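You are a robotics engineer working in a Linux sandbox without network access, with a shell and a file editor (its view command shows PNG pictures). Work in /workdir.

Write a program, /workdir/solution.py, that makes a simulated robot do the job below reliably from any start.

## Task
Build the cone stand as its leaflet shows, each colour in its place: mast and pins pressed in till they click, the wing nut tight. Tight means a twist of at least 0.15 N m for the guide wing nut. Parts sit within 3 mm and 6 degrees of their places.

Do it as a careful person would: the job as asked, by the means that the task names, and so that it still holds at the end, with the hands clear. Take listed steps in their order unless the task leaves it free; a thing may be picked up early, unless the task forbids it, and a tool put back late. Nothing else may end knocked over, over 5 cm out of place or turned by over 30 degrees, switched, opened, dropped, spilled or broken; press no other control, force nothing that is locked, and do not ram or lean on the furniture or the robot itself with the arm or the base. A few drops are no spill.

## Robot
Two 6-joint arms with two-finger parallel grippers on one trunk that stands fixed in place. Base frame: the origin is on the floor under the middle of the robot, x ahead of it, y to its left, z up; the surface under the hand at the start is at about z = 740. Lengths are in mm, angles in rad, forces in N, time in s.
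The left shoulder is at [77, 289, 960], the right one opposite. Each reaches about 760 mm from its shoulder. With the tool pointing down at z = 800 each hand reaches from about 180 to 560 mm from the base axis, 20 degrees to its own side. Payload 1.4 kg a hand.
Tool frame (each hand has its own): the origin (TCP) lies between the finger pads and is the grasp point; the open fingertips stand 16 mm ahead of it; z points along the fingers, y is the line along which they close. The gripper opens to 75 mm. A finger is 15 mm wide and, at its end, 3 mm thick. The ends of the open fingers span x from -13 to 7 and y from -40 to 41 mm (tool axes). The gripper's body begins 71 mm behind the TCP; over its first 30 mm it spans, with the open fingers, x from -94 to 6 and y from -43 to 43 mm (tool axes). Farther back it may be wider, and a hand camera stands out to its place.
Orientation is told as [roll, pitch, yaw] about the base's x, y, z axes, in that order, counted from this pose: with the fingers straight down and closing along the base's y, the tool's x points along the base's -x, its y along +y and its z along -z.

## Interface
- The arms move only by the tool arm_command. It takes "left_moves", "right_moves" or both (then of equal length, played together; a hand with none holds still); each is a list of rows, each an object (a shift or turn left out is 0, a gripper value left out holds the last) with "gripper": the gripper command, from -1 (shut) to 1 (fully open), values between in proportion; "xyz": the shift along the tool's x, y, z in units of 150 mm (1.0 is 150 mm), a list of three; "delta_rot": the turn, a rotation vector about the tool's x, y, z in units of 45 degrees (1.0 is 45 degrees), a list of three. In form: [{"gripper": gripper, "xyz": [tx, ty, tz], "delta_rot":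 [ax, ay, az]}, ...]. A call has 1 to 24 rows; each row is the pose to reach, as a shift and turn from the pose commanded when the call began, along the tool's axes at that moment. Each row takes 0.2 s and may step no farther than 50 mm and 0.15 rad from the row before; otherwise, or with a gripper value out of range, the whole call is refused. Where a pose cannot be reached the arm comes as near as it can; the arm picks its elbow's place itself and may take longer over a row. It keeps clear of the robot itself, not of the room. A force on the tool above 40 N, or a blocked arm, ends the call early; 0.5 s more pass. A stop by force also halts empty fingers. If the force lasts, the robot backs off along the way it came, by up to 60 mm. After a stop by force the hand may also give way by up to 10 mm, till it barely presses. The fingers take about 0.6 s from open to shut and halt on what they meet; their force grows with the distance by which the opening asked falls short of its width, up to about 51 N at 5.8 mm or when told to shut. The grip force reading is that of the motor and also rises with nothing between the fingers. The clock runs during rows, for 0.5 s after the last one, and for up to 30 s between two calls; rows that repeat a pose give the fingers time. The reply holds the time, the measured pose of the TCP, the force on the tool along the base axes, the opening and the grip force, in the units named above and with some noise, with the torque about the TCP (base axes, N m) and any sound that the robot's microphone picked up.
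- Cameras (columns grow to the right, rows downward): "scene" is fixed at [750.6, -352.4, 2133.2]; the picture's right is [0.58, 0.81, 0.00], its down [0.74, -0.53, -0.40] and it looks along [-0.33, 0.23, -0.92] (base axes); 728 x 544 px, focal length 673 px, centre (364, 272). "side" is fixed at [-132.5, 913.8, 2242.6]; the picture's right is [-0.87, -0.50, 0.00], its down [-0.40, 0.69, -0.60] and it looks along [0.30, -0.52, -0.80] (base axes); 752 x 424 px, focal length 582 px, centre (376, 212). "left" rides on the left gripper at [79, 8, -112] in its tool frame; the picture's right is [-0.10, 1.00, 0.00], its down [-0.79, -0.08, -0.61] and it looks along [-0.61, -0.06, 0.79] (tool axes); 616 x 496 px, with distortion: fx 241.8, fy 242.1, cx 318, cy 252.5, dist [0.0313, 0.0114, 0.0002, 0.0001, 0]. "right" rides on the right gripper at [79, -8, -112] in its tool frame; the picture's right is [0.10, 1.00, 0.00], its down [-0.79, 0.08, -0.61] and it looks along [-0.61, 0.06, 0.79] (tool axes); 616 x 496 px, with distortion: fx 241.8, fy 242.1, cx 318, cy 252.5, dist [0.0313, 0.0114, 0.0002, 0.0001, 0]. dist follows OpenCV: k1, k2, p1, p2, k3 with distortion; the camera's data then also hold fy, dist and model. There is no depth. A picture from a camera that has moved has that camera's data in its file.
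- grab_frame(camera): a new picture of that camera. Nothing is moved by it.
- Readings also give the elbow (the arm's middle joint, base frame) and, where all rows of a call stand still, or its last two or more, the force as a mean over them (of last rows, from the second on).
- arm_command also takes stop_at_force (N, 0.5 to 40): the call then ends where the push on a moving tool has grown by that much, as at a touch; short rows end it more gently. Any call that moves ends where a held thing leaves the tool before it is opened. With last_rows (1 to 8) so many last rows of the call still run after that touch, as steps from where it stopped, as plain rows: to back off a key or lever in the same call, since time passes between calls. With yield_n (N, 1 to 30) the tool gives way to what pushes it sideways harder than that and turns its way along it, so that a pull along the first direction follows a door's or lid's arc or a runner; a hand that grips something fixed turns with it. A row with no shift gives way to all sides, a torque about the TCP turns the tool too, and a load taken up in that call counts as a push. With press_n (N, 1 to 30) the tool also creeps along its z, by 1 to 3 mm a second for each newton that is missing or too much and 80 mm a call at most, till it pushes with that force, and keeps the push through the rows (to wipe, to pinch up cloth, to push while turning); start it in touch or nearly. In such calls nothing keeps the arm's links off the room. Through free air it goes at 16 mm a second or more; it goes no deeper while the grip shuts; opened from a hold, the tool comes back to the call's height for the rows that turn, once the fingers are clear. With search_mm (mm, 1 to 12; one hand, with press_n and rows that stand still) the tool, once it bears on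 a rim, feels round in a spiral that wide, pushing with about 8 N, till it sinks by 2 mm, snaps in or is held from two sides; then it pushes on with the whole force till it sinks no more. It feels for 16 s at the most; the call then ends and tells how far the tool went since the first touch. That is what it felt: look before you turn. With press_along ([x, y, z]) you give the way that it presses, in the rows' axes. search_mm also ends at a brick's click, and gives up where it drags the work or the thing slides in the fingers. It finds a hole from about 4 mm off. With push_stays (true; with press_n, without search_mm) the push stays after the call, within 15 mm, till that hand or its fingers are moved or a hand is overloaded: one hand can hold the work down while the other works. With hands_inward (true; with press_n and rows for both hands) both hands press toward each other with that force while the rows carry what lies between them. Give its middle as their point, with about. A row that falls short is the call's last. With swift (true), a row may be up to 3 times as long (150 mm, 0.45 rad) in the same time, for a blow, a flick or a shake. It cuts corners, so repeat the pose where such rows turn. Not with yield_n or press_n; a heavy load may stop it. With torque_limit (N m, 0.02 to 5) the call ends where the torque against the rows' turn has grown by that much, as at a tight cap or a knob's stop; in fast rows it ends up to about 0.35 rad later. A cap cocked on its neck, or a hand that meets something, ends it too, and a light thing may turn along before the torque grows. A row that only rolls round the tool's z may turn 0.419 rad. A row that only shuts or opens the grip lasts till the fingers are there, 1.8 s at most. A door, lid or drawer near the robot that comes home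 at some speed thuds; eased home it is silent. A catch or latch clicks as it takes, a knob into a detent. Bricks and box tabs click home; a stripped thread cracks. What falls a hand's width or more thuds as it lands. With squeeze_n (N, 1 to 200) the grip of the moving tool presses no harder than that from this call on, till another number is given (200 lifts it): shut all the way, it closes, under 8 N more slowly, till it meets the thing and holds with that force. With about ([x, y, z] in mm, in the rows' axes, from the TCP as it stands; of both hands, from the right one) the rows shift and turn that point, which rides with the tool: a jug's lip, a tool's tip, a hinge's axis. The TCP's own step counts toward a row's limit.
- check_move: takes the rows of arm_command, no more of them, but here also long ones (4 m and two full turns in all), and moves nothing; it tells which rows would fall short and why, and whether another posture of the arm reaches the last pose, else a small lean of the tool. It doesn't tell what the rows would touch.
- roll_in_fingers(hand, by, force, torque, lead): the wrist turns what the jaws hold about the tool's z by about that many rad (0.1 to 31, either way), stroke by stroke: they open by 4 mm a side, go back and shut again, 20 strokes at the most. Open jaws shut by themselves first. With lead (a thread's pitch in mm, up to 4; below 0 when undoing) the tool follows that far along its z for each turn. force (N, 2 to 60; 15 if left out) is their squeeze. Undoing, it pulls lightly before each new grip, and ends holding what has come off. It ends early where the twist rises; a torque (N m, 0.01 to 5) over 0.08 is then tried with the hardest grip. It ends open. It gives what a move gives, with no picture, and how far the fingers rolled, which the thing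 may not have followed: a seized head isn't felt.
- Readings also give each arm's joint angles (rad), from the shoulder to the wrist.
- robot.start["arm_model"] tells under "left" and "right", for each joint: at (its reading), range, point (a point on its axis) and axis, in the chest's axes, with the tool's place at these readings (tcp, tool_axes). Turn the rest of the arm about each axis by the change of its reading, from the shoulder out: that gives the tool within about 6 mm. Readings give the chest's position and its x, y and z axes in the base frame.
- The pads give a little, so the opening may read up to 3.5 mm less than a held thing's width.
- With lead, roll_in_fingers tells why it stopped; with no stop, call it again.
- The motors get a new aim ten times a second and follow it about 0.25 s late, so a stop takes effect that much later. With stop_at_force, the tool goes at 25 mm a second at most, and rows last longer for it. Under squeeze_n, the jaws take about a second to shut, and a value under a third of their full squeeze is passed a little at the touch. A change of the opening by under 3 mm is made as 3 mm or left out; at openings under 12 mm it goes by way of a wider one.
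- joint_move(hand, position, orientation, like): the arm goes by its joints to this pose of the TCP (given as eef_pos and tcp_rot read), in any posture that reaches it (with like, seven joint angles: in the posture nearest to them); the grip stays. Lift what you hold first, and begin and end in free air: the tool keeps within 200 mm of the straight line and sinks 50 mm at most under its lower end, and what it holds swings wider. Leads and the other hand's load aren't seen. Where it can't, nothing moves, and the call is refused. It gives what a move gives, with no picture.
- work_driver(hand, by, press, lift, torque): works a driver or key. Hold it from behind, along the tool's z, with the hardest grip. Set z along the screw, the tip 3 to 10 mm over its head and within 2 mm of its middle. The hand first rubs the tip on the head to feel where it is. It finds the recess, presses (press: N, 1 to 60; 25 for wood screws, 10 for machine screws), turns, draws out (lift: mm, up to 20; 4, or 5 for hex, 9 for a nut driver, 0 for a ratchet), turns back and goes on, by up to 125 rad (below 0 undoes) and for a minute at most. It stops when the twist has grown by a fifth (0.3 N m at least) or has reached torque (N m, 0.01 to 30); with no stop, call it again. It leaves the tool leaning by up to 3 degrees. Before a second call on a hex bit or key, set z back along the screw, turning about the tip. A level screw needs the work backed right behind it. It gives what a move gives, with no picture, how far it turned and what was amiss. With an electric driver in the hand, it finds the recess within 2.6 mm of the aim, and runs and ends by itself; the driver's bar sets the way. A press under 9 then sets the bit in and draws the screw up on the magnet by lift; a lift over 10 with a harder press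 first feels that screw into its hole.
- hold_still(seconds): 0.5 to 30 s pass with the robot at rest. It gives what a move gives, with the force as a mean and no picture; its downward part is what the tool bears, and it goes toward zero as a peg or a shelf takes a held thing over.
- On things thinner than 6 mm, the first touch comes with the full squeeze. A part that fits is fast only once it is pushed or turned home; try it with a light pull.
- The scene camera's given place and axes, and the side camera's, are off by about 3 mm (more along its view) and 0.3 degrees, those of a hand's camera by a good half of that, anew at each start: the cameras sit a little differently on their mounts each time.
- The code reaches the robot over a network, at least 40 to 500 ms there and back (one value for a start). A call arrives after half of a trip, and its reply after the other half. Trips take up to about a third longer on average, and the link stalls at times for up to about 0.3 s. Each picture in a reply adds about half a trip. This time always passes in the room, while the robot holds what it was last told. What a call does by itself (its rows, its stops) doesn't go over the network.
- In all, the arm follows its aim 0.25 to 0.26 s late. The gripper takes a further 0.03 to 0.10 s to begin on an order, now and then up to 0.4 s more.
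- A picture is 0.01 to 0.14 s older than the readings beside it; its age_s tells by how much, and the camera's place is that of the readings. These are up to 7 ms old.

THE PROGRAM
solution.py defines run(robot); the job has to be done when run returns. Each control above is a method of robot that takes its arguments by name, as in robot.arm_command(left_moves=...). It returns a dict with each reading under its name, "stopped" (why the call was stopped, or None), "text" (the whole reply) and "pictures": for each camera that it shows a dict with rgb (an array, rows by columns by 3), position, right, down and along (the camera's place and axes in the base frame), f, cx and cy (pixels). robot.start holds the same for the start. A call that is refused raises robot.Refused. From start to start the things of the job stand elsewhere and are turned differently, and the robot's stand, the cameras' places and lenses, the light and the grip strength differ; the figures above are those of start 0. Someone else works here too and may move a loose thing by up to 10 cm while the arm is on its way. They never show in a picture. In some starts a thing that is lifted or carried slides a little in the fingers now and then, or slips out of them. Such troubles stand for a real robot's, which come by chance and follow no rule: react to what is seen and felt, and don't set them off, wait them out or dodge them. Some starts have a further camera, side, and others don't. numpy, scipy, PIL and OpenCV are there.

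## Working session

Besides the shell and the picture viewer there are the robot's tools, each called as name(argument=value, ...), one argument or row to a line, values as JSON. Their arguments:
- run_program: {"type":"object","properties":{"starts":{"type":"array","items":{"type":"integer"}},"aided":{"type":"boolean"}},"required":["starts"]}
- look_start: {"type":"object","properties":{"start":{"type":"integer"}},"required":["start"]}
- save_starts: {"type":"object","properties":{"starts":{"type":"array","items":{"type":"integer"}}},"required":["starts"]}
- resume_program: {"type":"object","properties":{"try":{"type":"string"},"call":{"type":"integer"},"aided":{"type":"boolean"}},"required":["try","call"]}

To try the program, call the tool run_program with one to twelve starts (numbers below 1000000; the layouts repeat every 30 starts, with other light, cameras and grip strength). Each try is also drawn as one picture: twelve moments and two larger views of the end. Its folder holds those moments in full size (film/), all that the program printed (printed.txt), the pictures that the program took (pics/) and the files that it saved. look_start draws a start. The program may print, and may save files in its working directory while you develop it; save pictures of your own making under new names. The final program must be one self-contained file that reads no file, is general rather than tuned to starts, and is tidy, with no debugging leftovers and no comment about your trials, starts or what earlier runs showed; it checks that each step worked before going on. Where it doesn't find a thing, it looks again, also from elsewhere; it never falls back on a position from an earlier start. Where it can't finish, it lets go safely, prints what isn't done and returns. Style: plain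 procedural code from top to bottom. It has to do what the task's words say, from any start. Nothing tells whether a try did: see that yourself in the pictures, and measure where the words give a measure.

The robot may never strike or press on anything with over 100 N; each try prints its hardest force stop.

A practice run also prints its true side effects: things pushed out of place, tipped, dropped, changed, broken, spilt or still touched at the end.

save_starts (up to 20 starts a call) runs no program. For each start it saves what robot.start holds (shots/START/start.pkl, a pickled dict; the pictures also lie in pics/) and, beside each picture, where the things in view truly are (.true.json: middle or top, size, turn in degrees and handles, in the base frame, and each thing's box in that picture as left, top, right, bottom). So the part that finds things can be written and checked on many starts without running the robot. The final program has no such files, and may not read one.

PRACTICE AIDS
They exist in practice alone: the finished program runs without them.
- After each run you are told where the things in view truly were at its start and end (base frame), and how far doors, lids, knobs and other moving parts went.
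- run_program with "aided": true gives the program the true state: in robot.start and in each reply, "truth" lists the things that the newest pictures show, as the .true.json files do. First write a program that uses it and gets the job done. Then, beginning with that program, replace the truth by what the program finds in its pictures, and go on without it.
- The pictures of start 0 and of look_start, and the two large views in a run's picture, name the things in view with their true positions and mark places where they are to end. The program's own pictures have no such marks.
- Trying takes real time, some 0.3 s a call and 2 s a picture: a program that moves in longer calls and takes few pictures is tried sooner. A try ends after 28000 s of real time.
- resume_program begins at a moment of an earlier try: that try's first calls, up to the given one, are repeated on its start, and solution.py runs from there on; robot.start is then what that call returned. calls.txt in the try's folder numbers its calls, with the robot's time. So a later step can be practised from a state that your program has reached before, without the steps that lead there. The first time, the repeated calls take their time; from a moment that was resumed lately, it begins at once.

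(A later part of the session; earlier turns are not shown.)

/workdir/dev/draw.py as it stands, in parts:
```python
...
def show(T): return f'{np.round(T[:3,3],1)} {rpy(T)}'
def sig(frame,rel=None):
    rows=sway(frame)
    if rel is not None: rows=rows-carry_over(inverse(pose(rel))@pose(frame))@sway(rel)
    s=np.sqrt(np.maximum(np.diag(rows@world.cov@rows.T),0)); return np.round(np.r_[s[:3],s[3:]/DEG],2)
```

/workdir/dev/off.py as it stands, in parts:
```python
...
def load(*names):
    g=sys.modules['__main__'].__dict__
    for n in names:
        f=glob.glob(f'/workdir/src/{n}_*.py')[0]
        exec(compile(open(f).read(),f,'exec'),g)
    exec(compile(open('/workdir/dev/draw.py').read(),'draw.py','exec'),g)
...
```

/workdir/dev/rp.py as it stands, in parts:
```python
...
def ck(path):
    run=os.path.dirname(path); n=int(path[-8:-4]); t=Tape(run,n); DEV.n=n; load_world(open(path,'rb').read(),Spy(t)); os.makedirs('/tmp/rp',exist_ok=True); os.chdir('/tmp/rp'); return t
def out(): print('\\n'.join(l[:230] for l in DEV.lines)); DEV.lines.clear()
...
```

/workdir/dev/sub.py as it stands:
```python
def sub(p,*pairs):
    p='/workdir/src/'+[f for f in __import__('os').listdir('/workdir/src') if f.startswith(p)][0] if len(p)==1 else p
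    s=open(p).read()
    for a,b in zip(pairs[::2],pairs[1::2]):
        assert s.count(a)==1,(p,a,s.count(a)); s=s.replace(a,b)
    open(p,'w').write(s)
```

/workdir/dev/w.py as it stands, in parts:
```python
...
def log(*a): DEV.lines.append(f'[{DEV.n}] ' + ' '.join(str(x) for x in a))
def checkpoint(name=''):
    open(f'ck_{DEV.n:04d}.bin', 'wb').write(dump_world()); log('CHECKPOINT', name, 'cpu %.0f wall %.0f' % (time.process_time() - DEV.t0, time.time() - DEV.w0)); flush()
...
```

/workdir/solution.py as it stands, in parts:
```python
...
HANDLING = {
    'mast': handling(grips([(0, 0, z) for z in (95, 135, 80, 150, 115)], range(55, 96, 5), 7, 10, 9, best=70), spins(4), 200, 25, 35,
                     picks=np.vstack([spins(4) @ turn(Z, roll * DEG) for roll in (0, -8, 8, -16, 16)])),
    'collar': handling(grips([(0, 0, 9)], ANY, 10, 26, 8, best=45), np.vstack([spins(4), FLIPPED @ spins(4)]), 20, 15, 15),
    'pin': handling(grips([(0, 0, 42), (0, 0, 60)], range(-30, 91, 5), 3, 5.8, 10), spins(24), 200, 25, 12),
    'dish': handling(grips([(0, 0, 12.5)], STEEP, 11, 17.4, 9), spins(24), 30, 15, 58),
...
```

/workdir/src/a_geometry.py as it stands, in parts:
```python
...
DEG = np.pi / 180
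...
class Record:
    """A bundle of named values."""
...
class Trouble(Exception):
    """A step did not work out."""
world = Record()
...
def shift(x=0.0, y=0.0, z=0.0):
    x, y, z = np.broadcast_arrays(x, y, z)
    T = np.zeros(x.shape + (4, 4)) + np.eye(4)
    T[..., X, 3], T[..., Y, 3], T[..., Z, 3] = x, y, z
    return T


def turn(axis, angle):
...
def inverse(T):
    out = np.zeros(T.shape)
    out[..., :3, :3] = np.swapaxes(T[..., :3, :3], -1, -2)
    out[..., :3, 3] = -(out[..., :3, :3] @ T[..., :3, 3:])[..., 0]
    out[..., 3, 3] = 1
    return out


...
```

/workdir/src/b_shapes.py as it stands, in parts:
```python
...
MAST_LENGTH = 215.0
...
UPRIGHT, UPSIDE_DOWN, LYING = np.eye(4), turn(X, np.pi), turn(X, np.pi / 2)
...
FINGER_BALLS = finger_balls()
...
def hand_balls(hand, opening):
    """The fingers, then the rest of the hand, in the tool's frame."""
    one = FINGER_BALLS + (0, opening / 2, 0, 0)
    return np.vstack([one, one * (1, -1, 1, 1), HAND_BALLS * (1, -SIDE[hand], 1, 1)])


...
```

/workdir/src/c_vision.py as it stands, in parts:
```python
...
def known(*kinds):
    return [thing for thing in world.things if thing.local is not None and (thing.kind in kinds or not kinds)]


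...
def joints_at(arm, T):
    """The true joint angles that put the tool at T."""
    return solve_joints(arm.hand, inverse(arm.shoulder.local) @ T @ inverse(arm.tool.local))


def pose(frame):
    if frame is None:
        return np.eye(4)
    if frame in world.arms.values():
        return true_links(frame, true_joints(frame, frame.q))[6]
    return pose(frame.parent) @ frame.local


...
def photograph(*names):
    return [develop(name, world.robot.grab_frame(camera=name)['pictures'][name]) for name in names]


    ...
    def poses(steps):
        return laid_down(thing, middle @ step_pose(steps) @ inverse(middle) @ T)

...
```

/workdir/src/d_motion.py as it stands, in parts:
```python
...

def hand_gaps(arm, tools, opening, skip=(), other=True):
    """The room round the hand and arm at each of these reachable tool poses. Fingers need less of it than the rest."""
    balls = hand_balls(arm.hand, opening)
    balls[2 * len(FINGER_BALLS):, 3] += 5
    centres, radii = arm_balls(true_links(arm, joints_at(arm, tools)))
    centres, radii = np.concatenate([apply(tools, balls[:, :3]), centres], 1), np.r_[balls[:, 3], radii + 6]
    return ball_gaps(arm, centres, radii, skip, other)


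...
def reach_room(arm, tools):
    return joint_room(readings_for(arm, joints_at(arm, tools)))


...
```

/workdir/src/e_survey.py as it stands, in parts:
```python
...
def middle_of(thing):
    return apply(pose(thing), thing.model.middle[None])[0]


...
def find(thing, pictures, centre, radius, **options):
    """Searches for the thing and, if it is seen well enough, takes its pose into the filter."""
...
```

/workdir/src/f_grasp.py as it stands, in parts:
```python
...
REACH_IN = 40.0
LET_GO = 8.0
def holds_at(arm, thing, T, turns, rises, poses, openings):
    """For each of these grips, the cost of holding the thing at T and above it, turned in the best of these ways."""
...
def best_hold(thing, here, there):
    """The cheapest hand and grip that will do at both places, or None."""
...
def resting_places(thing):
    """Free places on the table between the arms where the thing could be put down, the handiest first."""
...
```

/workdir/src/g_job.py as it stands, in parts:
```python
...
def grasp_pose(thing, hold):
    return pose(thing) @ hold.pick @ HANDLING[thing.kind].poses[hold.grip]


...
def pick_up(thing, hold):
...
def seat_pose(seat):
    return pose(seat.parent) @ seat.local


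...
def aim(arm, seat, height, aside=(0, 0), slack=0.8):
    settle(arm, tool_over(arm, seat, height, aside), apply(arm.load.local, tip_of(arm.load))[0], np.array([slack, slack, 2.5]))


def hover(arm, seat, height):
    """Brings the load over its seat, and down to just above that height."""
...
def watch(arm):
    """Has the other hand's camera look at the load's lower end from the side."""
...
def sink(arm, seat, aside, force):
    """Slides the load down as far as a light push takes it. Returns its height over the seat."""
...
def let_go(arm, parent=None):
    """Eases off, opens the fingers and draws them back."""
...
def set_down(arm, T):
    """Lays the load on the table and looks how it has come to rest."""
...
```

```bash
cd /workdir && cat src/f_grasp.py src/g_job.py; cat dev/w.py dev/mk.py
```

```text
# ---------------------------------------------------------------- ways to hold the parts

def grips(points, pitches, ahead, width, spare, yaws=(0,), best=20, cost=0.0):
    """Grips on points of the part that lie so far ahead of the TCP. Rows of (tool pose, ahead, width, opening, cost)."""
    return [(tool_pose(point, yaw * DEG, pitch * DEG) @ shift(-0.1 * ahead, 0, -ahead), ahead, width, width + 2 * spare,
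             cost + abs(pitch - best) / 100 + 0.03 * i)
            for i, point in enumerate(points) for yaw in yaws for pitch in pitches]


def spins(count):
    return turn(Z, np.arange(count) * 2 * np.pi / count)


def handling(holds, alike, squeeze, lift, entry, leeway=2.0, picks=None, seats=None):
    """Alike are the turns that leave the part the same; picks and seats, if given, the ones that will do there.
    Lift frees the part from its peg, and entry is how far it slides into its place."""
    poses, aheads, widths, openings, costs = map(np.array, zip(*holds))
    return Record(poses=poses, aheads=aheads, widths=widths, openings=openings, costs=costs, alike=alike, squeeze=squeeze, lift=lift,
                  entry=entry, leeway=leeway, picks=alike if picks is None else picks, seats=alike if seats is None else seats)


STEEP = range(-30, 66, 5)
ANY = range(-175, 181, 5)
FLIPPED = shift(z=14) @ UPSIDE_DOWN
SPOOL = handling(grips([(0, 0, 92)], range(-30, 76, 5), 2, 47, 12), spins(24), 20, 15, 65)
HANDLING = {
    'mast': handling(grips([(0, 0, z) for z in (85, 100, 115, 135, 150)], range(55, 96, 5), 7, 10, 9, best=60), spins(4), 200, 25, 35,
                     picks=np.vstack([spins(4) @ turn(Z, roll * DEG) for roll in (0, -8, 8, -16, 16)])),
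    'collar': handling(grips([(0, 0, 9)], ANY, 10, 26, 8, best=45), np.vstack([spins(4), FLIPPED @ spins(4)]), 20, 15, 15),
    'pin': handling(grips([(0, 0, 42), (0, 0, 60)], range(-30, 91, 5), 3, 5.8, 10), spins(24), 200, 25, 12),
    'dish': handling(grips([(0, 0, 12.5)], STEEP, 11, 17.4, 9), spins(24), 30, 15, 58),
    'pad': handling(grips([(0, 0, 5.5)], STEEP, 12, 55.4, 6), spins(24), 8, 15, 55, leeway=1.2),
    'holder': handling(grips([(0, 0, 40)], range(-30, 121, 5), 5, 36, 10), spins(24), 25, 15, 42),
    'gold': SPOOL, 'blue': SPOOL, 'white': SPOOL,
    'guide': handling(grips([(0, 0, 8)], STEEP, 9, 20, 8, yaws=(0, 180)), spins(1), 200, 25, 22),
    'washer': handling(grips([(0, 0, 2)], STEEP, 11, 18, 7), spins(24), 15, 15, 8, leeway=1.0),
    'nut': handling([grip for ahead, spare, cost in ((10, 6, 0), (12.5, 6, 0.3), (13.5, 3, 0.6))
                     for grip in grips([(0, 0, 11)], range(-90, 161, 10), ahead, 34.7, spare, (90,), 30, cost)],
                    spins(2), 30, 15, 5, seats=spins(24)),
}
REACH_IN = 40.0
LET_GO = 8.0


def holds_at(arm, thing, T, turns, rises, poses, openings):
    """For each of these grips, the cost of holding the thing at T and above it, turned in the best of these ways."""
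    kept = thing.local, thing.parent
    thing.local, thing.parent = T, None
    tools = (T @ turns[:, None] @ poses).reshape(-1, 4, 4)
    way = np.stack([tools @ shift(z=-back) for back in (0, REACH_IN / 2, REACH_IN)] + [shift(z=z) @ tools for z in rises])
    openings, slopes = np.tile(openings, len(turns)), abs(tools[:, Z, Y])
    room = reach_room(arm, way).min(0)
    gaps = np.where((room > 0.02) & (slopes < 0.55), 40.0, -1.0)
    for i, tried in enumerate(way):
        for opening in np.unique(openings):
            left = (gaps > 0) & (openings == opening)
            if left.any():
                gaps[left] = np.minimum(gaps[left], hand_gaps(arm, tried[left], opening, (thing,) * (i > 2), other=False))
    thing.local, thing.parent = kept
    costs = 0.04 / (abs(room) + 0.03) + 1.5 / (abs(gaps) + 2) + 0.2 * abs(joints_at(arm, tools)[:, 5]) + 2 * slopes
    costs = np.where(gaps > 0, costs, np.inf).reshape(len(turns), -1)
    return Record(costs=costs.min(0), turns=turns[costs.argmin(0)])


def all_holds(thing, T, turns, rises, openings):
    return {hand: holds_at(arm, thing, T, turns, rises, HANDLING[thing.kind].poses, openings) for hand, arm in world.arms.items()}


def best_hold(thing, here, there):
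    """The cheapest hand and grip that will do at both places, or None."""
    choices = [(here[hand].costs + there[hand].costs + HANDLING[thing.kind].costs, hand) for hand in SIDE]
    costs, hand = min(choices, key=lambda choice: choice[0].min())
    i = costs.argmin()
    if np.isfinite(costs[i]):
        return Record(cost=costs[i], arm=world.arms[hand], grip=i, pick=here[hand].turns[i])
    return None


def resting_places(thing):
    """Free places on the table between the arms where the thing could be put down, the handiest first."""
    shape = thing.model
    x, y = np.meshgrid(np.arange(250, 620, 20), np.arange(-400, 401, 20))
    spots = np.c_[x.ravel(), y.ravel(), np.full(x.size, TABLE + 6)]
    spots = spots[on_table(spots - (shape.radius, 0, 0))]
    room = np.min([gaps_to(other, spots[None], 0.0)[0] for other in known() if other.kind != 'table' and other is not thing], 0)
    handy = np.minimum(room - min(shape.radius, 45), 45) - 0.15 * np.linalg.norm(spots[:, :2] - (400, 0), axis=1)
    chosen = []
    for spot in spots[np.argsort(-handy)]:
        if len(chosen) < 8 and all(np.linalg.norm(spot - other) > 70 for other in chosen):
            chosen.append(spot)
    yaws = np.arange(0, 360, 45 if shape.repeats else 360) * DEG
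    for spot in chosen:
        for rest in shape.rests[:2] if thing.kind in ('nut', 'collar') else shape.rests[:1]:
            for yaw in yaws[:len(yaws) // (shape.repeats or 1) if rest is UPRIGHT else None]:
                T = laid_down(thing, shift(*spot) @ turn(Z, yaw) @ rest @ shift(*-shape.middle))
                skin = apply(T, shape.skin)
                if ball_gaps(None, skin[None], 0.0, (thing, *known('table')), other=False)[0] > 12 and on_table(skin).all():
                    yield T


def plan_carry(thing, seat):
    """How to take the thing to its seat or, if no grip does that, to a place from which one does."""
    how = HANDLING[thing.kind]
    here = all_holds(thing, pose(thing), how.picks, (how.lift,), how.openings)
    there = all_holds(thing, seat, how.seats, (how.entry / 2, how.entry + 12), how.widths + LET_GO)
    direct = best_hold(thing, here, there)
    if direct:
        return direct, None
    stops, plans = [], []
    for T in resting_places(thing):
        holds = all_holds(thing, T, how.alike, (20,), how.openings)
        stops.append((T, holds, best_hold(thing, here, holds), best_hold(thing, holds, there)))
        if stops[-1][2] and stops[-1][3]:
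            plans.append((stops[-1][2].cost + stops[-1][3].cost, stops[-1][2], T))
            if len(plans) > 3:
                break
    if not plans:
        plans = [(first.cost + last.cost, first, T) for T, holds, first, _ in stops if first
                 for _, others, _, last in stops if last and best_hold(thing, holds, others)]
    if not plans:
        raise Trouble(f'no way to take the {thing.kind} to its place')
    return min(plans, key=lambda plan: plan[0])[1:]


# ---------------------------------------------------------------- picking up

def set_grip(arm, opening, rows=1, **options):
    return command(arm, np.tile(arm.q + arm.lead, (rows, 1)), opening, **options)


def grasp_pose(thing, hold):
    return pose(thing) @ hold.pick @ HANDLING[thing.kind].poses[hold.grip]


def check_load(arm, picture=None):
    """Looks where the thing sits in the fingers, in which it may have slid, and at what lies round it."""
    thing, gripped = arm.load, inverse(arm.nominal)
    picture = picture or photograph(arm.hand)[0]
    loosen(thing, doubt((0.25, 0.1, 0.25), (0.1, 0.3, 0.2)), gripped)
    quality, amount = fit([picture], [thing], trial=True).get(thing, (1, 0))
    if quality < 0.6:
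        home_in(thing, [picture], doubt((3, 0.3, 3), (1, 5, 2)), gripped)
    review([picture])
    log('in hand', show(thing.local @ gripped), sig(thing, arm.tool))


def pick_up(thing, hold):
    arm, how = hold.arm, HANDLING[thing.kind]
    world.work = thing
    make_way(arm)
    arm.opening = opening = how.openings[hold.grip]
    planned = grasp_pose(thing, hold)
    travel(arm, joints_at(arm, planned @ shift(z=-REACH_IN)), opening)
    for back in (14, 2):
        picture, = photograph(arm.hand)
        seen = review([picture])
        if thing.kind == 'mast':
            follow_mast(thing, picture)
        log('moved', show(inverse(planned) @ grasp_pose(thing, hold)), sig(thing, arm.tool))
        if thing not in seen or np.linalg.norm(pose_step(inverse(planned) @ grasp_pose(thing, hold)) / doubt(8, 10)) > 1:
            raise Trouble(f'the {thing.kind} is not where it was')
        glide(arm, grasp_pose(thing, hold) @ shift(z=-back))
    settle(arm, grasp_pose(thing, hold), np.zeros(3), np.array([1.8, 1.8, how.leeway]))
    arm.width, arm.nominal = how.widths[hold.grip], inverse(how.poses[hold.grip])
    arm.grip_point = np.array([0, 0, how.aheads[hold.grip]])
    log('off', show(inverse(grasp_pose(thing, hold)) @ pose(arm.tool)))
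    set_grip(arm, 0, squeeze_n=how.squeeze)
    arm.load = thing
    attach(thing, arm.tool, hold.pick)
    loosen(thing, doubt((0.4, 3, 0.4), (5, 0.5, 3)), inverse(arm.nominal))
    glide(arm, shift(z=how.lift) @ pose(arm.tool), 5)
    assume(thing, arm.tool, arm.nominal, doubt((50, 0.3, 50), (0.7, 90, 1)), inverse(arm.nominal))
    check_load(arm)


# ---------------------------------------------------------------- putting in place

def seat_pose(seat):
    return pose(seat.parent) @ seat.local


def tool_over(arm, seat, height, aside=(0, 0)):
    """The tool's pose that holds its load so high over the seat."""
    return seat_pose(seat) @ shift(*aside, height) @ inverse(arm.load.local)


def tip_of(thing):
    return np.array([[0, 0, thing.model.skin[:, Z].min()]])


def offset_from(seat, thing):
    """Where the thing's lower end is, counted from where it belongs."""
    return (apply(inverse(seat_pose(seat)) @ pose(thing), tip_of(thing)) - tip_of(thing))[0]


def turned_seat(arm, seat, turns, rises):
    """The seat, turned to suit the way the load truly sits in the fingers."""
    thing = arm.load
    holds = holds_at(arm, thing, seat_pose(seat), turns, rises, inverse(thing.local)[None], [arm.width + LET_GO])
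    if np.isinf(holds.costs[0]):
        raise Trouble(f'the {thing.kind} sits badly in the fingers')
    return Record(parent=seat.parent, local=seat.local @ holds.turns[0])


def aim(arm, seat, height, aside=(0, 0), slack=0.8):
    settle(arm, tool_over(arm, seat, height, aside), apply(arm.load.local, tip_of(arm.load))[0], np.array([slack, slack, 2.5]))


def hover(arm, seat, height):
    """Brings the load over its seat, and down to just above that height."""
    travel(arm, joints_at(arm, tool_over(arm, seat, height + 20)))
    for above, slack in ((8, 3.0), (4, 0.8)):
        check_load(arm)
        log('rel', show(inverse(seat_pose(seat)) @ pose(arm.load)), sig(arm.load, seat.parent))
        aim(arm, seat, height + above, slack=slack)


def watch(arm):
    """Has the other hand's camera look at the load's lower end from the side."""
    point = apply(pose(arm.load), tip_of(arm.load))[0]
    own = unit(pose(world.cameras[arm.hand])[:3, 3] - point)
    picture = look_at(world.arms[OTHER[arm.hand]], point, 150, [own], steep=0.4)
    if picture:
        check_load(arm, picture)


def sink(arm, seat, aside, force):
    """Slides the load down as far as a light push takes it. Returns its height over the seat."""
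    height = offset_from(seat, arm.load)[Z]
    while height > -1:
        drop = min(height + 4, 10)
        glide(arm, tool_over(arm, seat, height - drop, aside), 4, touching=True)
        if height - offset_from(seat, arm.load)[Z] < 0.6 * drop:
            push(arm, force, 2)
        before, (*aside, height) = height, offset_from(seat, arm.load)
        log('   sink', np.r_[aside, height], rpy(inverse(seat_pose(seat)) @ pose(arm.load)))
        if before - height < 2:
            break
    return height


ASIDE = np.vstack([[0, 0, 0], 1.4 * round_about(6), 2.8 * round_about(10)])[:, :2]


def lower(arm, seat, enough, force=3.0):
    """Lowers the load to its seat. Where it catches, it is lifted a little and tried again close by."""
    height = sink(arm, seat, (0, 0), force)
    for count, aside in enumerate(ASIDE):
        if height < enough:
            return
        glide(arm, shift(z=4) @ pose(arm.tool), 4)
        if count == 0:
            watch(arm)
            log('rel', show(inverse(seat_pose(seat)) @ pose(arm.load)), sig(arm.load, seat.parent))
        aim(arm, seat, offset_from(seat, arm.load)[Z], aside, 0.6)
        height = sink(arm, seat, aside, force)
    raise Trouble(f'the {arm.load.kind} does not go into its place')


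def press_home(arm):
    """Presses ever harder till the click is heard."""
    clicked = False
    for force in (10, 16, 21, 25, 29, 33):
        reply = push(arm, force)
        clicked = 'snap' in reply['text'] or 'click' in reply['text']
        if clicked or reply['stopped']:
            break
    push(arm, 0)
    return clicked


def let_go(arm, parent=None):
    """Eases off, opens the fingers and draws them back."""
    push(arm, 0)
    thing, arm.load = arm.load, None
    attach(thing, parent)
    set_grip(arm, arm.width + LET_GO)
    glide(arm, pose(arm.tool) @ shift(z=-REACH_IN), 7)
    return thing


def set_down(arm, T):
    """Lays the load on the table and looks how it has come to rest."""
    thing = arm.load
    place = turned_seat(arm, Record(parent=None, local=T), HANDLING[thing.kind].alike, (20,))
    hover(arm, place, 2)
    sink(arm, place, (0, 0), 2)
    let_go(arm)
    if not find(thing, photograph(arm.hand), middle_of(thing), 25):
        thing.local = None


def take(thing, seat):
    """Gets the thing into a hand that can bring it to its seat, by way of the table if need be."""
    for _ in range(4):
        hold, stop = plan_carry(thing, seat_pose(seat))
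        log('PLAN', thing.kind, hold.arm.hand, hold.grip, '%.1f' % hold.cost, show(grasp_pose(thing, hold)), 'direct' if stop is None else show(stop))
        pick_up(thing, hold)
        if stop is None:
            return hold.arm
        set_down(hold.arm, stop)
        log('lies', show(pose(thing)))
    raise Trouble(f'no good grip on the {thing.kind}')


# ================================================================ development wrapper
import pickle, io, zlib, base64, time, traceback, os
np.set_printoptions(precision=2, suppress=True, linewidth=200)
class _P(pickle.Pickler):
    def persistent_id(s, o):
        if o is Record: return 'Record'
        if o is world.robot: return 'robot'
        if isinstance(o, Record):
            for k, m in MODELS.items():
                if o is m: return 'M' + k
    def reducer_override(s, o):
        return (Record, (), o.__dict__) if isinstance(o, Record) else NotImplemented
class _U(pickle.Unpickler):
    def persistent_load(s, i): return Record if i == 'Record' else s.robot if i == 'robot' else MODELS[i[1:]]
def dump_world():
    b = io.BytesIO(); _P(b).dump(world.__dict__); return zlib.compress(b.getvalue(), 1)
def load_world(data, robot):
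    u = _U(io.BytesIO(zlib.decompress(data))); u.robot = robot; world.__dict__.clear(); world.__dict__.update(u.load())
DEV = Record(n=0, lines=[], tape=[], shots=True, truth=None, t0=time.process_time(), last=None, w0=time.time())
def log(*a): DEV.lines.append(f'[{DEV.n}] ' + ' '.join(str(x) for x in a))
def checkpoint(name=''):
    open(f'ck_{DEV.n:04d}.bin', 'wb').write(dump_world()); log('CHECKPOINT', name, 'cpu %.0f wall %.0f' % (time.process_time() - DEV.t0, time.time() - DEV.w0)); flush()
def flush():
    open('log.txt', 'w').write('\n'.join(DEV.lines) + '\n')
class Spy:
    def __init__(s, r): s.r, s.start, s.Refused = r, r.start, r.Refused
    def __getattr__(s, name):
        def call(**k):
            DEV.n += 1
            try: rep = getattr(s.r, name)(**k)
            except s.Refused as e:
                log('REFUSED', name, e); DEV.tape.append((name, k, str(e))); raise
            DEV.truth = rep.get('truth', DEV.truth)
            DEV.tape.append((name, k, {a: ({c: {**p, 'rgb': cv2.imencode('.png', p['rgb'], [cv2.IMWRITE_PNG_COMPRESSION, 1])[1]} for c, p in v.items()} if a == 'pictures' else v) for a, v in rep.items()}))
            if name != 'grab_frame' and 'left_eef_pos' in rep:
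                DEV.last = rep
                for h in SIDE:
                    if h + '_moves' in k or k.get('hand') == h:
                        extra = [l for l in rep['text'].split('\n') if not l.startswith(('left', 'right', 'chest', 't:'))]
                        log('   ', h[0], len(k.get(h + '_moves', ())), {a: (np.round(v, 2).tolist() if a != 'hand' else v) for a, v in k.items() if not a.endswith('_moves')} or '', 't', rep['t'], rep[h + '_eef_pos'], 'F', rep[h + '_ft_force'], 'M', rep[h + '_moment'], 'w', rep[h + '_width'], rep[h + '_finger_force'], *extra)
            return rep
        return call
_fit = fit
def fit(pictures, things=None, trial=False):
    v = _fit(pictures, things, trial)
    if trial: return v
    if DEV.shots:
        for p in pictures:
            cv2.imwrite(f'o{DEV.n:04d}_{p.name}.jpg', drawn(p, 1.5), [cv2.IMWRITE_JPEG_QUALITY, 85])
    log('  fit', '+'.join(p.name for p in pictures), ' '.join(f'{t.kind[:4]}:{q:.2f}/{a:.0f}' for t, (q, a) in v.items() if t.kind != 'finger' and (q < 0.55 or things is not None or t is getattr(world, 'work', None))))
    return v
def dev_main(robot, body, saved=None):
    spy = Spy(robot)
    try:
        if saved:
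            DEV.n = saved[0]; load_world(base64.b64decode(saved[1]), spy)
        body(spy)
    except Exception:
        tb = traceback.format_exc(); print(tb[-700:]); log(tb)
    try: checkpoint('end')
    except Exception: flush()
    pickle.dump((robot.start, saved, DEV.tape), open('tape.pkl', 'wb'))
def list_things():
    for t in world.things: log(t.kind, None if t.local is None else show(pose(t)), sig(t, world.base) if t.local is not None else '')
"""mk.py experiment.py [checkpoint.bin] -> solution.py"""
import sys,glob,base64,re
src=''.join(open(f).read() for f in sorted(glob.glob('/workdir/src/[a-z]_*.py')))
src=src.replace('\ndef run(robot)','\ndef real_run(robot)')
out=src+'\n\n'+open('/workdir/dev/draw.py').read()+open('/workdir/dev/w.py').read()+'\n'+open(sys.argv[1]).read()
saved=None
if len(sys.argv)>2: saved=(int(re.search(r'ck_(\d+)',sys.argv[2]).group(1)),base64.b64encode(open(sys.argv[2],'rb').read()).decode())
out+=f'\nSAVED={saved!r}\ndef run(robot): dev_main(robot, body, SAVED)\n'
open('/workdir/solution.py','w').write(out); compile(out,'s','exec')
```

resume_program(
  try="024_start0",
  call=114,
)

```text
start 0: the program ran to its end; ended at 262 s after 8 calls; force stops 0; side effects: cs nut is still touched; picture: runs/025_start0/film.png
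truly, at the start (base frame, mm): stand base middle [431.0, -78.0, 762.0], turned -87.0 degrees; cone dish middle [235.0, 117.0, 748.0], turned 106.0 degrees; felt pad middle [313.0, -329.0, 760.0], turned 175.0 degrees; cone holder middle [568.0, -363.0, 765.0], turned -36.0 degrees; topstitch cone middle [370.0, 242.0, 798.0], turned -61.0 degrees; cone dish middle [352.0, 139.0, 748.0], turned -178.0 degrees; felt pad middle [307.0, -401.0, 760.0], turned 175.0 degrees; cone holder middle [205.0, -298.0, 773.0], turned -157.0 degrees; topstitch cone middle [570.0, 265.0, 798.0], turned -121.0 degrees; cone dish middle [471.0, 130.0, 748.0], turned 180.0 degrees; felt pad middle [300.0, -472.0, 760.0], turned 175.0 degrees; cone holder middle [201.0, -472.0, 773.0], turned 108.0 degrees; topstitch cone middle [231.0, 228.0, 798.0], turned 128.0 degrees; mast collar middle [264.0, -235.0, 747.0], turned -93.0 degrees; thread guide middle [289.0, -95.0, 758.0], turned -90.0 degrees; brass washer middle [227.0, -393.0, 758.0], turned 175.0 degrees
truly, at the end (base frame, mm): stand base middle [431.0, -78.0, 762.0], turned -87.0 degrees; cone dish middle [235.0, 117.0, 748.0], turned 106.0 degrees; felt pad middle [313.0, -329.0, 760.0], turned 175.0 degrees; cone holder middle [568.0, -363.0, 765.0], turned -36.0 degrees; topstitch cone middle [370.0, 242.0, 798.0], turned -61.0 degrees; cone dish middle [352.0, 139.0, 748.0], turned -178.0 degrees; felt pad middle [307.0, -401.0, 760.0], turned 175.0 degrees; cone holder middle [205.0, -298.0, 773.0], turned -157.0 degrees; topstitch cone middle [570.0, 265.0, 798.0], turned -121.0 degrees; cone dish middle [471.0, 130.0, 748.0], turned 180.0 degrees; felt pad middle [300.0, -472.0, 760.0], turned 175.0 degrees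; cone holder middle [201.0, -472.0, 773.0], turned 108.0 degrees; topstitch cone middle [231.0, 228.0, 798.0], turned 128.0 degrees; mast collar middle [264.0, -235.0, 747.0], turned -93.0 degrees; thread guide middle [440.0, -77.0, 970.0], turned -87.0 degrees; brass washer middle [475.0, -76.0, 981.0], turned -87.0 degrees
(nut,seat); hover(arm,seat,8); checkpoint('above nut')
             ~~~^^^^^^^^^^
  File "solution.py", line 1877, in get
    how=HANDLING[thing.kind]; arm=take(thing,seat); return arm,turned_seat(arm,seat,how.seats,(how.entry/2,how.entry+12))
                                  ~~~~^^^^^^^^^^^^
  File "solution.py", line 1784, in take
    set_down(hold.arm, stop)
    ~~~~~~~~^^^^^^^^^^^^^^^^
  File "solution.py", line 1768, in set_down
    place = turned_seat(arm, Record(parent=None, local=T), HANDLING[thing.kind].alike, (20,))
  File "solution.py", line 1684, in turned_seat
    raise Trouble(f'the {thing.kind} sits badly in the fingers')
<run_path>.Trouble: the nut sits badly in the fingers
```

```bash
cd /workdir; cat runs/025_start0/log.txt | cut -c1-260 | head -80; ls runs/025_start0 runs/025_start0/pics
```

```text
[114] PLAN nut right 72 3.2 [ 511.5 -402.   757.5] [179.1   0.3 160.5] [310.   30.8 747.1] [ 90.   0. 180.]
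[115]     r 13  t 255.1 [512.4, -396.2, 796.5] F [-12.1, 1.9, -0.4] M [0.0, -0.08, 0.03] w 40.3 0.0
[116]   fit right nut:0.64/114
[116] moved [-0.3 -0.4 -0.2] [-1.6  0.4  0.7] [0.21 0.52 0.47 1.24 0.83 1.2 ]
[117]     r 4  t 257.1 [511.6, -400.2, 772.2] F [2.1, -0.6, 1.8] M [-0.02, 0.04, 0.03] w 40.3 0.1
[118]   fit right nut:0.66/123
[118] moved [-0.4 -0.5 -0.2] [-1.6  1.5  0.5] [0.16 0.46 0.44 1.07 0.75 0.96]
[119]     r 3  t 258.9 [511.2, -400.3, 759.6] F [-8.6, 2.3, -1.0] M [-0.06, -0.03, 0.01] w 40.3 0.1
[119]       off [-0.95 -0.11  1.36]
[119] off [ 0.9 -0.4 -1.4] [0.1 0.5 0.2]
[120]     r 1 {'squeeze_n': 30} t 260.1 [511.7, -400.4, 759.7] F [-1.2, -0.2, 0.0] M [-0.02, 0.03, 0.01] w 34.6 26.7
[121]     r 5  t 261.8 [515.1, -402.9, 778.9] F [5.6, -1.6, -0.2] M [-0.03, 0.03, -0.03] w 34.6 27.0
[122]   fit right hold:0.50/54 nut:0.81/108
[122] in hand [-0.8  0.2  1.4] [-0.1  0.9  0.2] [0.18 0.53 0.6  1.06 0.74 0.58]
[122] Traceback (most recent call last):
  File "solution.py", line 1866, in dev_main
    body(spy)
    ~~~~^^^^^
  File "solution.py", line 1886, in body
    arm,seat=get(nut,seat); hover(arm,seat,8); checkpoint('above nut')
             ~~~^^^^^^^^^^
  File "solution.py", line 1877, in get
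    how=HANDLING[thing.kind]; arm=take(thing,seat); return arm,turned_seat(arm,seat,how.seats,(how.entry/2,how.entry+12))
                                  ~~~~^^^^^^^^^^^^
  File "solution.py", line 1784, in take
    set_down(hold.arm, stop)
    ~~~~~~~~^^^^^^^^^^^^^^^^
  File "solution.py", line 1768, in set_down
    place = turned_seat(arm, Record(parent=None, local=T), HANDLING[thing.kind].alike, (20,))
  File "solution.py", line 1684, in turned_seat
    raise Trouble(f'the {thing.kind} sits badly in the fingers')
<run_path>.Trouble: the nut sits badly in the fingers

[122] CHECKPOINT end cpu 3 wall 40
runs/025_start0:
calls.txt
ck_0122.bin
film
film.png
log.txt
o0116_right.jpg
o0118_right.jpg
o0122_right.jpg
pics
printed.txt
solution.py
tape.pkl

runs/025_start0/pics:
149_right.json
149_right.png
151_right.json
151_right.png
153_right.json
153_right.png
158_right.json
158_right.png
```

View /workdir/runs/025_start0/o0122_right.jpg

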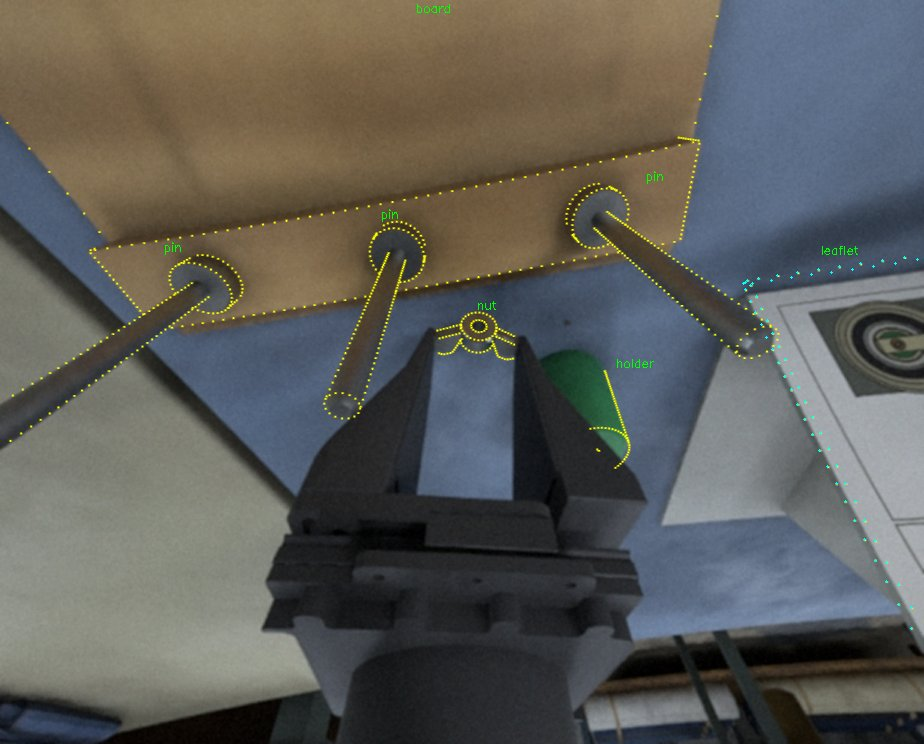

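```bash
cd /workdir && cat dev/rp.py dev/draw.py dev/sub.py; cat dev/mock.py dev/s8.py | head -120
```

```text
"""offline: load sources + wrapper; ck(path) restores a checkpoint; Tape replays a run"""
import sys,glob,os,pickle
g=sys.modules['__main__'].__dict__
for f in sorted(glob.glob('/workdir/src/[a-z]_*.py'))+['/workdir/dev/draw.py','/workdir/dev/w.py']:
    exec(compile(open(f).read(),f,'exec'),g)
exec('''
class Refused(Exception): pass
class Done(BaseException): pass
def untape(rep):
    if isinstance(rep,str): raise Refused(rep)
    return {**rep,'pictures':{c:{**p,'rgb':cv2.imdecode(p['rgb'],1)} for c,p in rep.get('pictures',{}).items()}}
class Tape:
    Refused=Refused
    def __init__(s,run,at=None):
        s.start,s.saved,s.tape=pickle.load(open(run+'/tape.pkl','rb')); s.first=s.saved[0] if s.saved else 0; s.i=0 if at is None else at-s.first
    def reply(s,n): return untape(s.tape[n-1-s.first][2])
    def picture(s,n):
        (name,data),=s.reply(n)['pictures'].items(); return develop(name,data)
    def __getattr__(s,name):
        def call(**k):
            if s.i>=len(s.tape) or s.tape[s.i][0]!=name: print('tape ends/diverges at',s.i+s.first+1,name); raise Done
            s.i+=1; return untape(s.tape[s.i-1][2])
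        return call
def ck(path):
    run=os.path.dirname(path); n=int(path[-8:-4]); t=Tape(run,n); DEV.n=n; load_world(open(path,'rb').read(),Spy(t)); os.makedirs('/tmp/rp',exist_ok=True); os.chdir('/tmp/rp'); return t
def out(): print('\\n'.join(l[:230] for l in DEV.lines)); DEV.lines.clear()
''',g)
def drawn(picture,scale=2,things=None,crop=None,labels=True):
    im=np.clip(picture.rgb[...,::-1],0,255).astype(np.uint8)
    im=cv2.resize(im,None,fx=scale,fy=scale,interpolation=cv2.INTER_CUBIC)
    picture.pose_now=picture.pose
    for sight in sights_of(picture,known() if things is None else things):
        px=project(picture,apply(sight.view,sight.samples[:,:3]))
        px=(px+0.5)*scale-0.5
        for p in px: cv2.circle(im,(int(p[0]*16),int(p[1]*16)),8 if scale<3 else 12,(0,255,255) if sight.thing.kind!='finger' else (255,0,255),-1,cv2.LINE_AA,4)
        if labels: cv2.putText(im,sight.thing.kind,(int(px[:,0].mean()),int(px[:,1].min())-3),0,0.4,(0,255,0),1)
    for t in known('table','leaflet'):
        v=inverse(picture.pose)@pose(t); p=apply(v,t.model.edges[:,:3]); p=p[p[:,2]>30]
        for p in (project(picture,p)+0.5)*scale-0.5: cv2.circle(im,(int(p[0]),int(p[1])),1,(255,255,0),-1)
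    return im
def rpy(T): return np.round(Rotation.from_matrix(T[:3,:3]).as_euler('xyz')/DEG,1)
def show(T): return f'{np.round(T[:3,3],1)} {rpy(T)}'
def sig(frame,rel=None):
    rows=sway(frame)
    if rel is not None: rows=rows-carry_over(inverse(pose(rel))@pose(frame))@sway(rel)
    s=np.sqrt(np.maximum(np.diag(rows@world.cov@rows.T),0)); return np.round(np.r_[s[:3],s[3:]/DEG],2)
def sub(p,*pairs):
    p='/workdir/src/'+[f for f in __import__('os').listdir('/workdir/src') if f.startswith(p)][0] if len(p)==1 else p
    s=open(p).read()
    for a,b in zip(pairs[::2],pairs[1::2]):
        assert s.count(a)==1,(p,a,s.count(a)); s=s.replace(a,b)
    open(p,'w').write(s)
"""world from the truth lists, for planning tests"""
import truth
def mock_world(s):
    st=truth.start(s); set_up(Still(st)); th=truth.things(s); rng=np.random.default_rng(s)
    def P(t,yaw=None,z=None): return shift(t['centre'][0],t['centre'][1],t['foot_top_z'][0] if z is None else z)@turn(Z,(t['yaw'] if yaw is None else yaw)*DEG)
    b=truth.one(s,'stand base'); B=P(b,b['yaw']+90)@shift(-30); world.base=add_thing('base',B)
    tab=add_thing('table',shift(B[0,3]-252,B[1,3]+max(420,max(t['centre'][1] for t in th)-B[1,3]+45),740)); add_thing('neighbours',np.eye(4),parent=tab)
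    add_thing('leaflet',shift(B[0,3]+145,B[1,3],742))
    w=truth.one(s,'brass washer'); board=add_thing('board',P(w,w['yaw']+180,740)@shift(110)); stock_board(board)
    g=truth.one(s,'thread guide'); G=P(g,g['yaw']+90,752)@shift(36)
    R=P(g,(g['yaw']+180)%180-90,740)@shift(36-73)
    add_thing('rack',R); add_thing('guide',G); add_thing('mast',R@shift(-46,116,17)@turn(X,np.pi/2))
    cols=list(CONE_COLOURS); rng.shuffle(cols)
    for t in th:
        k={'cone dish':'dish','cone holder':'holder','mast collar':'collar'}.get(t['name']) or (cols.pop() if t['name']=='topstitch cone' else None)
        if k: add_thing(k,P(t))
    nut=add_thing('nut')
    while nut.local is None:
        T=laid_down(nut,shift(*(B[:3,3]+(rng.uniform(-220,200),rng.uniform(-430,-170),0)))@turn(Z,rng.uniform(0,7))@LYING)
        if ball_gaps(None,apply(T,nut.model.skin)[None],0.,known('table','board'),False)[0]>20: nut.local=T
    for a in world.arms.values(): a.q=PARKED.copy()
from off import *
load('a','b','c','d','e','f'); exec(open('mock.py').read())
def desc(p,t,T):
    G=HANDLING[t.kind].poses[p.grip]
    f=lambda T:'%d/%d'%(np.degrees(np.arccos(-T[2,2]))*np.sign(-T[2,0]+1e-9),np.degrees(np.arctan2(-T[0,1],T[1,1])))
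    return p.arm.hand[0]+'%.1f'%p.cost+('('+f(pose(t)@p.pick@G)+'>'+f(T@p.place@G)+')' if os.environ.get('V') else '')
for s in map(int,sys.argv[1:]):
    mock_world(s); B=pose(world.base); out=[]; t0=time.time()
    M=B@shift(75,0,10)
    steps=[('mast',M),('collar',M@shift(z=STUD_TOP-14))]+[(k,B@shift(0,y,z)) for k,z in(('pin',20),('dish',28),('pad',35),('holder',44)) for y in PIN_PLACES]+[(k,B@shift(0,y,38)) for k,y in zip(CONE_COLOURS,PIN_PLACES)]+[('guide',M@shift(z=215)),('washer',M@shift(z=227)),('nut',M@shift(z=234)@turn(Z,0))]
    for k,seat in steps:
        t=min([t for t in known(k) if not t.built],key=lambda t:np.linalg.norm(pose(t)[:3,3]-seat[:3,3])); txt=''
        try:
            for leg in range(4):
                p,T=plan_carry(t,seat); txt+=desc(p,t,T); t.local=T
                if T is seat: break
        except Trouble as e: txt+='FAIL'
        t.local=seat if k!='collar' else B@shift(75,0,45); t.built=True; out.append(k[:3]+':'+txt)
    print(s,'%.0fs'%(time.time()-t0),' '.join(o for o in out if os.environ.get('V') or len(o)>8 or 'F' in o or float(o[-3:])>2.2),flush=True)
```

```bash
cd /workdir && ls -ld --time-style=full-iso runs/* | awk '{print $7,$9}' | tail -32; grep -h "CHECKPOINT end" runs/01[0-9]*/log.txt | head -30
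cat > dev/t1.py <<'E'
import rp
t=ck('/workdir/runs/025_start0/ck_0122.bin')
nut,=known('nut'); arm=world.arms['right']
T=shift(310,30.8,747.1)@turn(Z,np.pi)@LYING
for k in HANDLING['nut'].alike:
    tool=T@k@inverse(nut.local)
    way=np.stack([tool@shift(z=-b) for b in (0,20,40)]+[shift(z=20)@tool])
    print(show(tool),reach_room(arm,way))
    if reach_room(arm,way).min()>0: print(hand_gaps(arm,way,42.7,(nut,),False))
E
cd dev && OMP_NUM_THREADS=1 python3 t1.py
```

```text
01:27:40.063647404 runs/007_start13
01:27:21.567648235 runs/007_start21
01:44:49.211601186 runs/008_start0
01:44:51.163601099 runs/008_start13
01:45:18.671599863 runs/008_start3
01:51:21.695583560 runs/009_start0
01:51:06.647584236 runs/009_start13
02:34:21.071467723 runs/010_start11
02:34:16.623467923 runs/010_start12
02:33:51.171469066 runs/010_start19
02:33:47.047469251 runs/010_start21
02:33:50.735469086 runs/010_start24
02:33:48.431469189 runs/010_start29
02:34:15.771467961 runs/010_start4
02:45:20.115438126 runs/011_start24
02:51:53.947420440 runs/012_start11
02:51:54.927420396 runs/012_start12
02:51:53.471420461 runs/012_start19
02:51:54.907420397 runs/012_start29
04:09:49.211210479 runs/013_start0
04:15:54.199194088 runs/014_start0
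04:45:34.195114150 runs/015_start0
04:54:32.667089968 runs/016_start0
05:39:45.830968123 runs/017_start0
05:46:08.654950931 runs/018_start0
05:49:17.946942430 runs/019_start0
06:01:55.706908400 runs/020_start0
06:06:18.574896594 runs/021_start0
06:16:06.098870209 runs/022_start0
06:20:17.102858937 runs/023_start0
06:30:02.470832649 runs/024_start0
06:35:38.806817544 runs/025_start0
[16] CHECKPOINT end cpu 34
[18] CHECKPOINT end cpu 30
[114] CHECKPOINT end cpu 25 wall 377
[42] CHECKPOINT end cpu 40 wall 253
[56] CHECKPOINT end cpu 2 wall 226
[21] CHECKPOINT end cpu 0 wall 107
[44] CHECKPOINT end cpu 3 wall 95
[309.8  37.2 732.9] [  0.1 -20.9 -90.2] [-1. -1. -1. -1.]
[310.2  37.2 761.3] [-179.9   20.9  -89.8] [0.59 0.59 0.59 0.58]
[ 4.66  2.42 -5.04  3.3 ]
```

```bash
cd /workdir && cat >> dev/t1.py <<'E'
how=HANDLING['nut']
for name,tool in (('actual',T@how.alike[1]@inverse(nut.local)),('nominal',T@how.alike[1]@how.poses[72])):
    way=np.stack([tool@shift(z=-b) for b in (0,20,40)]+[shift(z=20)@tool]); print(name,show(tool))
    for th in known():
        g=hand_gaps(arm,way,42.7,[o for o in known() if o is not th],False)
        if g.min()<15: print(th.kind,show(pose(th)),g)
E
cd dev && OMP_NUM_THREADS=1 python3 t1.py
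```

```text
[309.8  37.2 732.9] [  0.1 -20.9 -90.2] [-1. -1. -1. -1.]
[310.2  37.2 761.3] [-179.9   20.9  -89.8] [0.59 0.59 0.59 0.58]
[ 4.66  2.42 -5.04  3.3 ]
actual [310.2  37.2 761.3] [-179.9   20.9  -89.8]
table [156.8 327.6 740. ] [ 0.   0.  -0.5] [ 4.66 23.34 40.   24.66]
guide [477.1 -78.3 967.1] [ 0.8 -4.8  2. ] [ 5.    2.42 -5.04  3.3 ]
nominal [310.   38.5 760.2] [-180.   20.  -90.]
table [156.8 327.6 740. ] [ 0.   0.  -0.5] [ 3.64 22.43 40.   23.64]
guide [477.1 -78.3 967.1] [ 0.8 -4.8  2. ] [4.98 3.18 0.17 3.28]
```

```bash
cd /workdir/dev && cat > e1.py <<'E'
from sub import sub
sub('d','''def hand_gaps(arm, tools, opening, skip=(), other=True):
    """The room round the hand and arm at each of these reachable tool poses. Fingers need less of it than the rest."""
    balls = hand_balls(arm.hand, opening)
    balls[2 * len(FINGER_BALLS):, 3] += 5
''','''def hand_gaps(arm, tools, opening, skip=(), other=True, berth=5.0):
    """The room round the hand and arm at each of these reachable tool poses. All but the fingers get a berth."""
    balls = hand_balls(arm.hand, opening)
    balls[2 * len(FINGER_BALLS):, 3] += berth
''','np.r_[balls[:, 3], radii + 6]','np.r_[balls[:, 3], radii + berth]')
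s=open('/workdir/src/f_grasp.py').read()
a=s.index('def holds_at'); b=s.index('def best_hold'); c=s.index('def plan_carry')
s=s[:a]+'''def holds_at(arm, thing, T, turns, rises, poses, openings, caution=1.0):
    """For each of these grips, the cost of holding the thing at T and above it, turned in the best of these ways."""
    kept = thing.local, thing.parent
    thing.local, thing.parent = T, None
    tools = (T @ turns[:, None] @ poses).reshape(-1, 4, 4)
    way = np.stack([tools @ shift(z=-back) for back in (0, REACH_IN / 2, REACH_IN)] + [shift(z=z) @ tools for z in rises])
    openings, slopes = np.tile(openings, len(turns)), abs(tools[:, Z, Y])
    room = reach_room(arm, way).min(0)
    gaps = np.where((room > 0.03 * caution) & (slopes < 0.55), 40.0, -10.0)
    for i, tried in enumerate(way):
        for opening in np.unique(openings):
            left = (gaps > 2 * caution - 2) & (openings == opening)
            if left.any():
                gaps[left] = np.minimum(gaps[left], hand_gaps(arm, tried[left], opening, (thing,) * (i > 2), False, 4 + 4 * caution))
    thing.local, thing.parent = kept
    costs = 0.04 / (abs(room) + 0.03) + 1.5 / (np.maximum(gaps, 0) + 2) + 0.2 * abs(joints_at(arm, tools)[:, 5]) + 2 * slopes
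    costs = np.where(gaps > 2 * caution - 2, costs, np.inf).reshape(len(turns), -1)
    return Record(costs=costs.min(0), turns=turns[costs.argmin(0)])


def all_holds(thing, T, turns, rises, openings):
    return {hand: holds_at(arm, thing, T, turns, rises, HANDLING[thing.kind].poses, openings) for hand, arm in world.arms.items()}


def load_turn(arm, T, turns, rises):
    """The turn about T that suits the way the load truly sits in the fingers, or None."""
    holds = holds_at(arm, arm.load, T, turns, rises, inverse(arm.load.local)[None], [arm.width + LET_GO], caution=0)
    return holds.turns[0] if np.isfinite(holds.costs[0]) else None


'''+s[b:c]+'''def plan_stop(thing, first_leg, there):
    """A place on the table from which the thing can be taken to its seat, in one leg or else in two.
    first_leg tells the hold by which it gets to a place. Returns that hold and the place."""
    how = HANDLING[thing.kind]
    stops, plans = [], []
    for T in resting_places(thing):
        holds = all_holds(thing, T, how.alike, (20,), how.openings)
        first, last = first_leg(T, holds), best_hold(thing, holds, there)
        stops.append((T, holds, first, last))
        if first and last:
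            plans.append((first.cost + last.cost, first, T))
            if len(plans) > 3:
                break
    if not plans:
        plans = [(first.cost + last.cost, first, T) for T, holds, first, _ in stops if first
                 for _, others, _, last in stops if last and best_hold(thing, holds, others)]
    if not plans:
        raise Trouble(f'no way to take the {thing.kind} to its place')
    return min(plans, key=lambda plan: plan[0])[1:]


def plan_pick(thing, there):
    """The hold that takes the thing to its seat or, if none does that, to a place from which one does."""
    how = HANDLING[thing.kind]
    here = all_holds(thing, pose(thing), how.picks, (how.lift,), how.openings)
    return best_hold(thing, here, there) or plan_stop(thing, lambda T, holds: best_hold(thing, here, holds), there)[0]
'''
open('/workdir/src/f_grasp.py','w').write(s)
s=open('/workdir/src/g_job.py').read()
a=s.index('def turned_seat'); b=s.index('def aim('); c=s.index('def set_down')
s=s[:a]+s[b:c]+'''def set_down(arm, there):
    """Lays the load on the table, where a better grip can be had, and looks how it has come to rest."""
    thing = arm.load

    def first_leg(T, _):
        turned = load_turn(arm, T, HANDLING[thing.kind].alike, (20,))
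        return None if turned is None else Record(cost=0, turned=turned)

    leg, T = plan_stop(thing, first_leg, there)
    place = Record(parent=None, local=T @ leg.turned)
    log('STOP', show(place.local))
    hover(arm, place, 2)
    sink(arm, place, (0, 0), 2)
    let_go(arm)
    if not find(thing, photograph(arm.hand), middle_of(thing), 25):
        thing.local = None


def take(thing, seat):
    """Gets the thing into a hand that can bring it to its seat, by way of the table if need be.
    Returns the arm and the seat, turned to suit the grip."""
    how = HANDLING[thing.kind]
    rises = (how.entry / 2, how.entry + 12)
    there = all_holds(thing, seat_pose(seat), how.seats, rises, how.widths + LET_GO)
    for _ in range(4):
        hold = plan_pick(thing, there)
        log('PLAN', thing.kind, hold.arm.hand, hold.grip, '%.1f' % hold.cost, show(grasp_pose(thing, hold)))
        pick_up(thing, hold)
        turned = load_turn(hold.arm, seat_pose(seat), how.seats, rises)
        if turned is not None:
            return hold.arm, Record(parent=seat.parent, local=seat.local @ turned)
        set_down(hold.arm, there)
        log('lies', show(pose(thing)))
    raise Trouble(f'no good grip on the {thing.kind}')
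'''
open('/workdir/src/g_job.py','w').write(s)
E
python3 e1.py && cat > lib2.py <<'E'
def rel(name,seat,thing): log(name,'rel',show(inverse(seat_pose(seat))@pose(thing)),sig(thing,seat.parent))
E
cat lib2.py > x9.py && cat >> x9.py <<'E'
def body(robot):
    mast,=known('mast'); nut,=known('nut'); how=HANDLING['nut']
    seat=Record(parent=mast,local=shift(z=MAST_LENGTH+14))
    there = all_holds(nut, seat_pose(seat), how.seats, (3,17), how.widths + LET_GO)
    set_down(world.arms['right'],there); log('lies',show(pose(nut))); checkpoint('laid')
    arm,seat=take(nut,seat); hover(arm,seat,8); checkpoint('above nut')
    sink(arm,seat,(0,0),3); watch(arm); rel('watch',seat,nut)
    yaws=np.arange(-180,181,10); tools=seat_pose(seat)@turn(Z,yaws*DEG)@shift(z=5)@inverse(nut.local); log('range',yaws[reach_room(arm,tools)>0.02])
E
cat > t1.py <<'E'
import rp
t=ck('/workdir/runs/025_start0/ck_0122.bin')
exec(open('/workdir/dev/x9.py').read())
t0=time.time()
try: body(None)
except Done: pass
out(); print(time.time()-t0)
E
OMP_NUM_THREADS=1 python3 t1.py && python3 mk.py x9.py ../runs/025_start0/ck_0122.bin
```

```text
numpy/linalg/_linalg.py:2431: RuntimeWarning: invalid value encountered in det
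  r = _umath_linalg.det(a, signature=signature)
Traceback (most recent call last):
  File "/workdir/dev/t1.py", line 5, in <module>
    try: body(None)
         ~~~~^^^^^^
  File "<string>", line 6, in body
  File "/workdir/src/g_job.py", line 162, in set_down
    hover(arm, place, 2)
    ~~~~~^^^^^^^^^^^^^^^
  File "/workdir/src/g_job.py", line 80, in hover
    travel(arm, joints_at(arm, tool_over(arm, seat, height + 20)))
    ~~~~~~^^^^^^^^^^^^^^^^^^^^^^^^^^^^^^^^^^^^^^^^^^^^^^^^^^^^^^^^
  File "/workdir/src/d_motion.py", line 178, in travel
    corners = route(arm, goal)
  File "/workdir/src/d_motion.py", line 82, in route
    if free(start, goal):
       ~~~~^^^^^^^^^^^^^
  File "/workdir/src/d_motion.py", line 68, in free
    joints = between(arm, a, b, 14, 0.07)
  File "/workdir/src/d_motion.py", line 56, in between
    steps = pose_step(inverse(tools[:-1]) @ tools[1:])
  File "/workdir/src/a_geometry.py", line 78, in pose_step
    return np.concatenate([T[..., :3, 3], Rotation.from_matrix(T[..., :3, :3]).as_rotvec()], -1)
                                          ~~~~~~~~~~~~~~~~~~~~^^^^^^^^^^^^^^^^
  File "scipy/spatial/transform/_rotation.pyx", line 1159, in scipy.spatial.transform._rotation.Rotation.from_matrix
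numpy.linalg.LinAlgError: SVD did not converge
```

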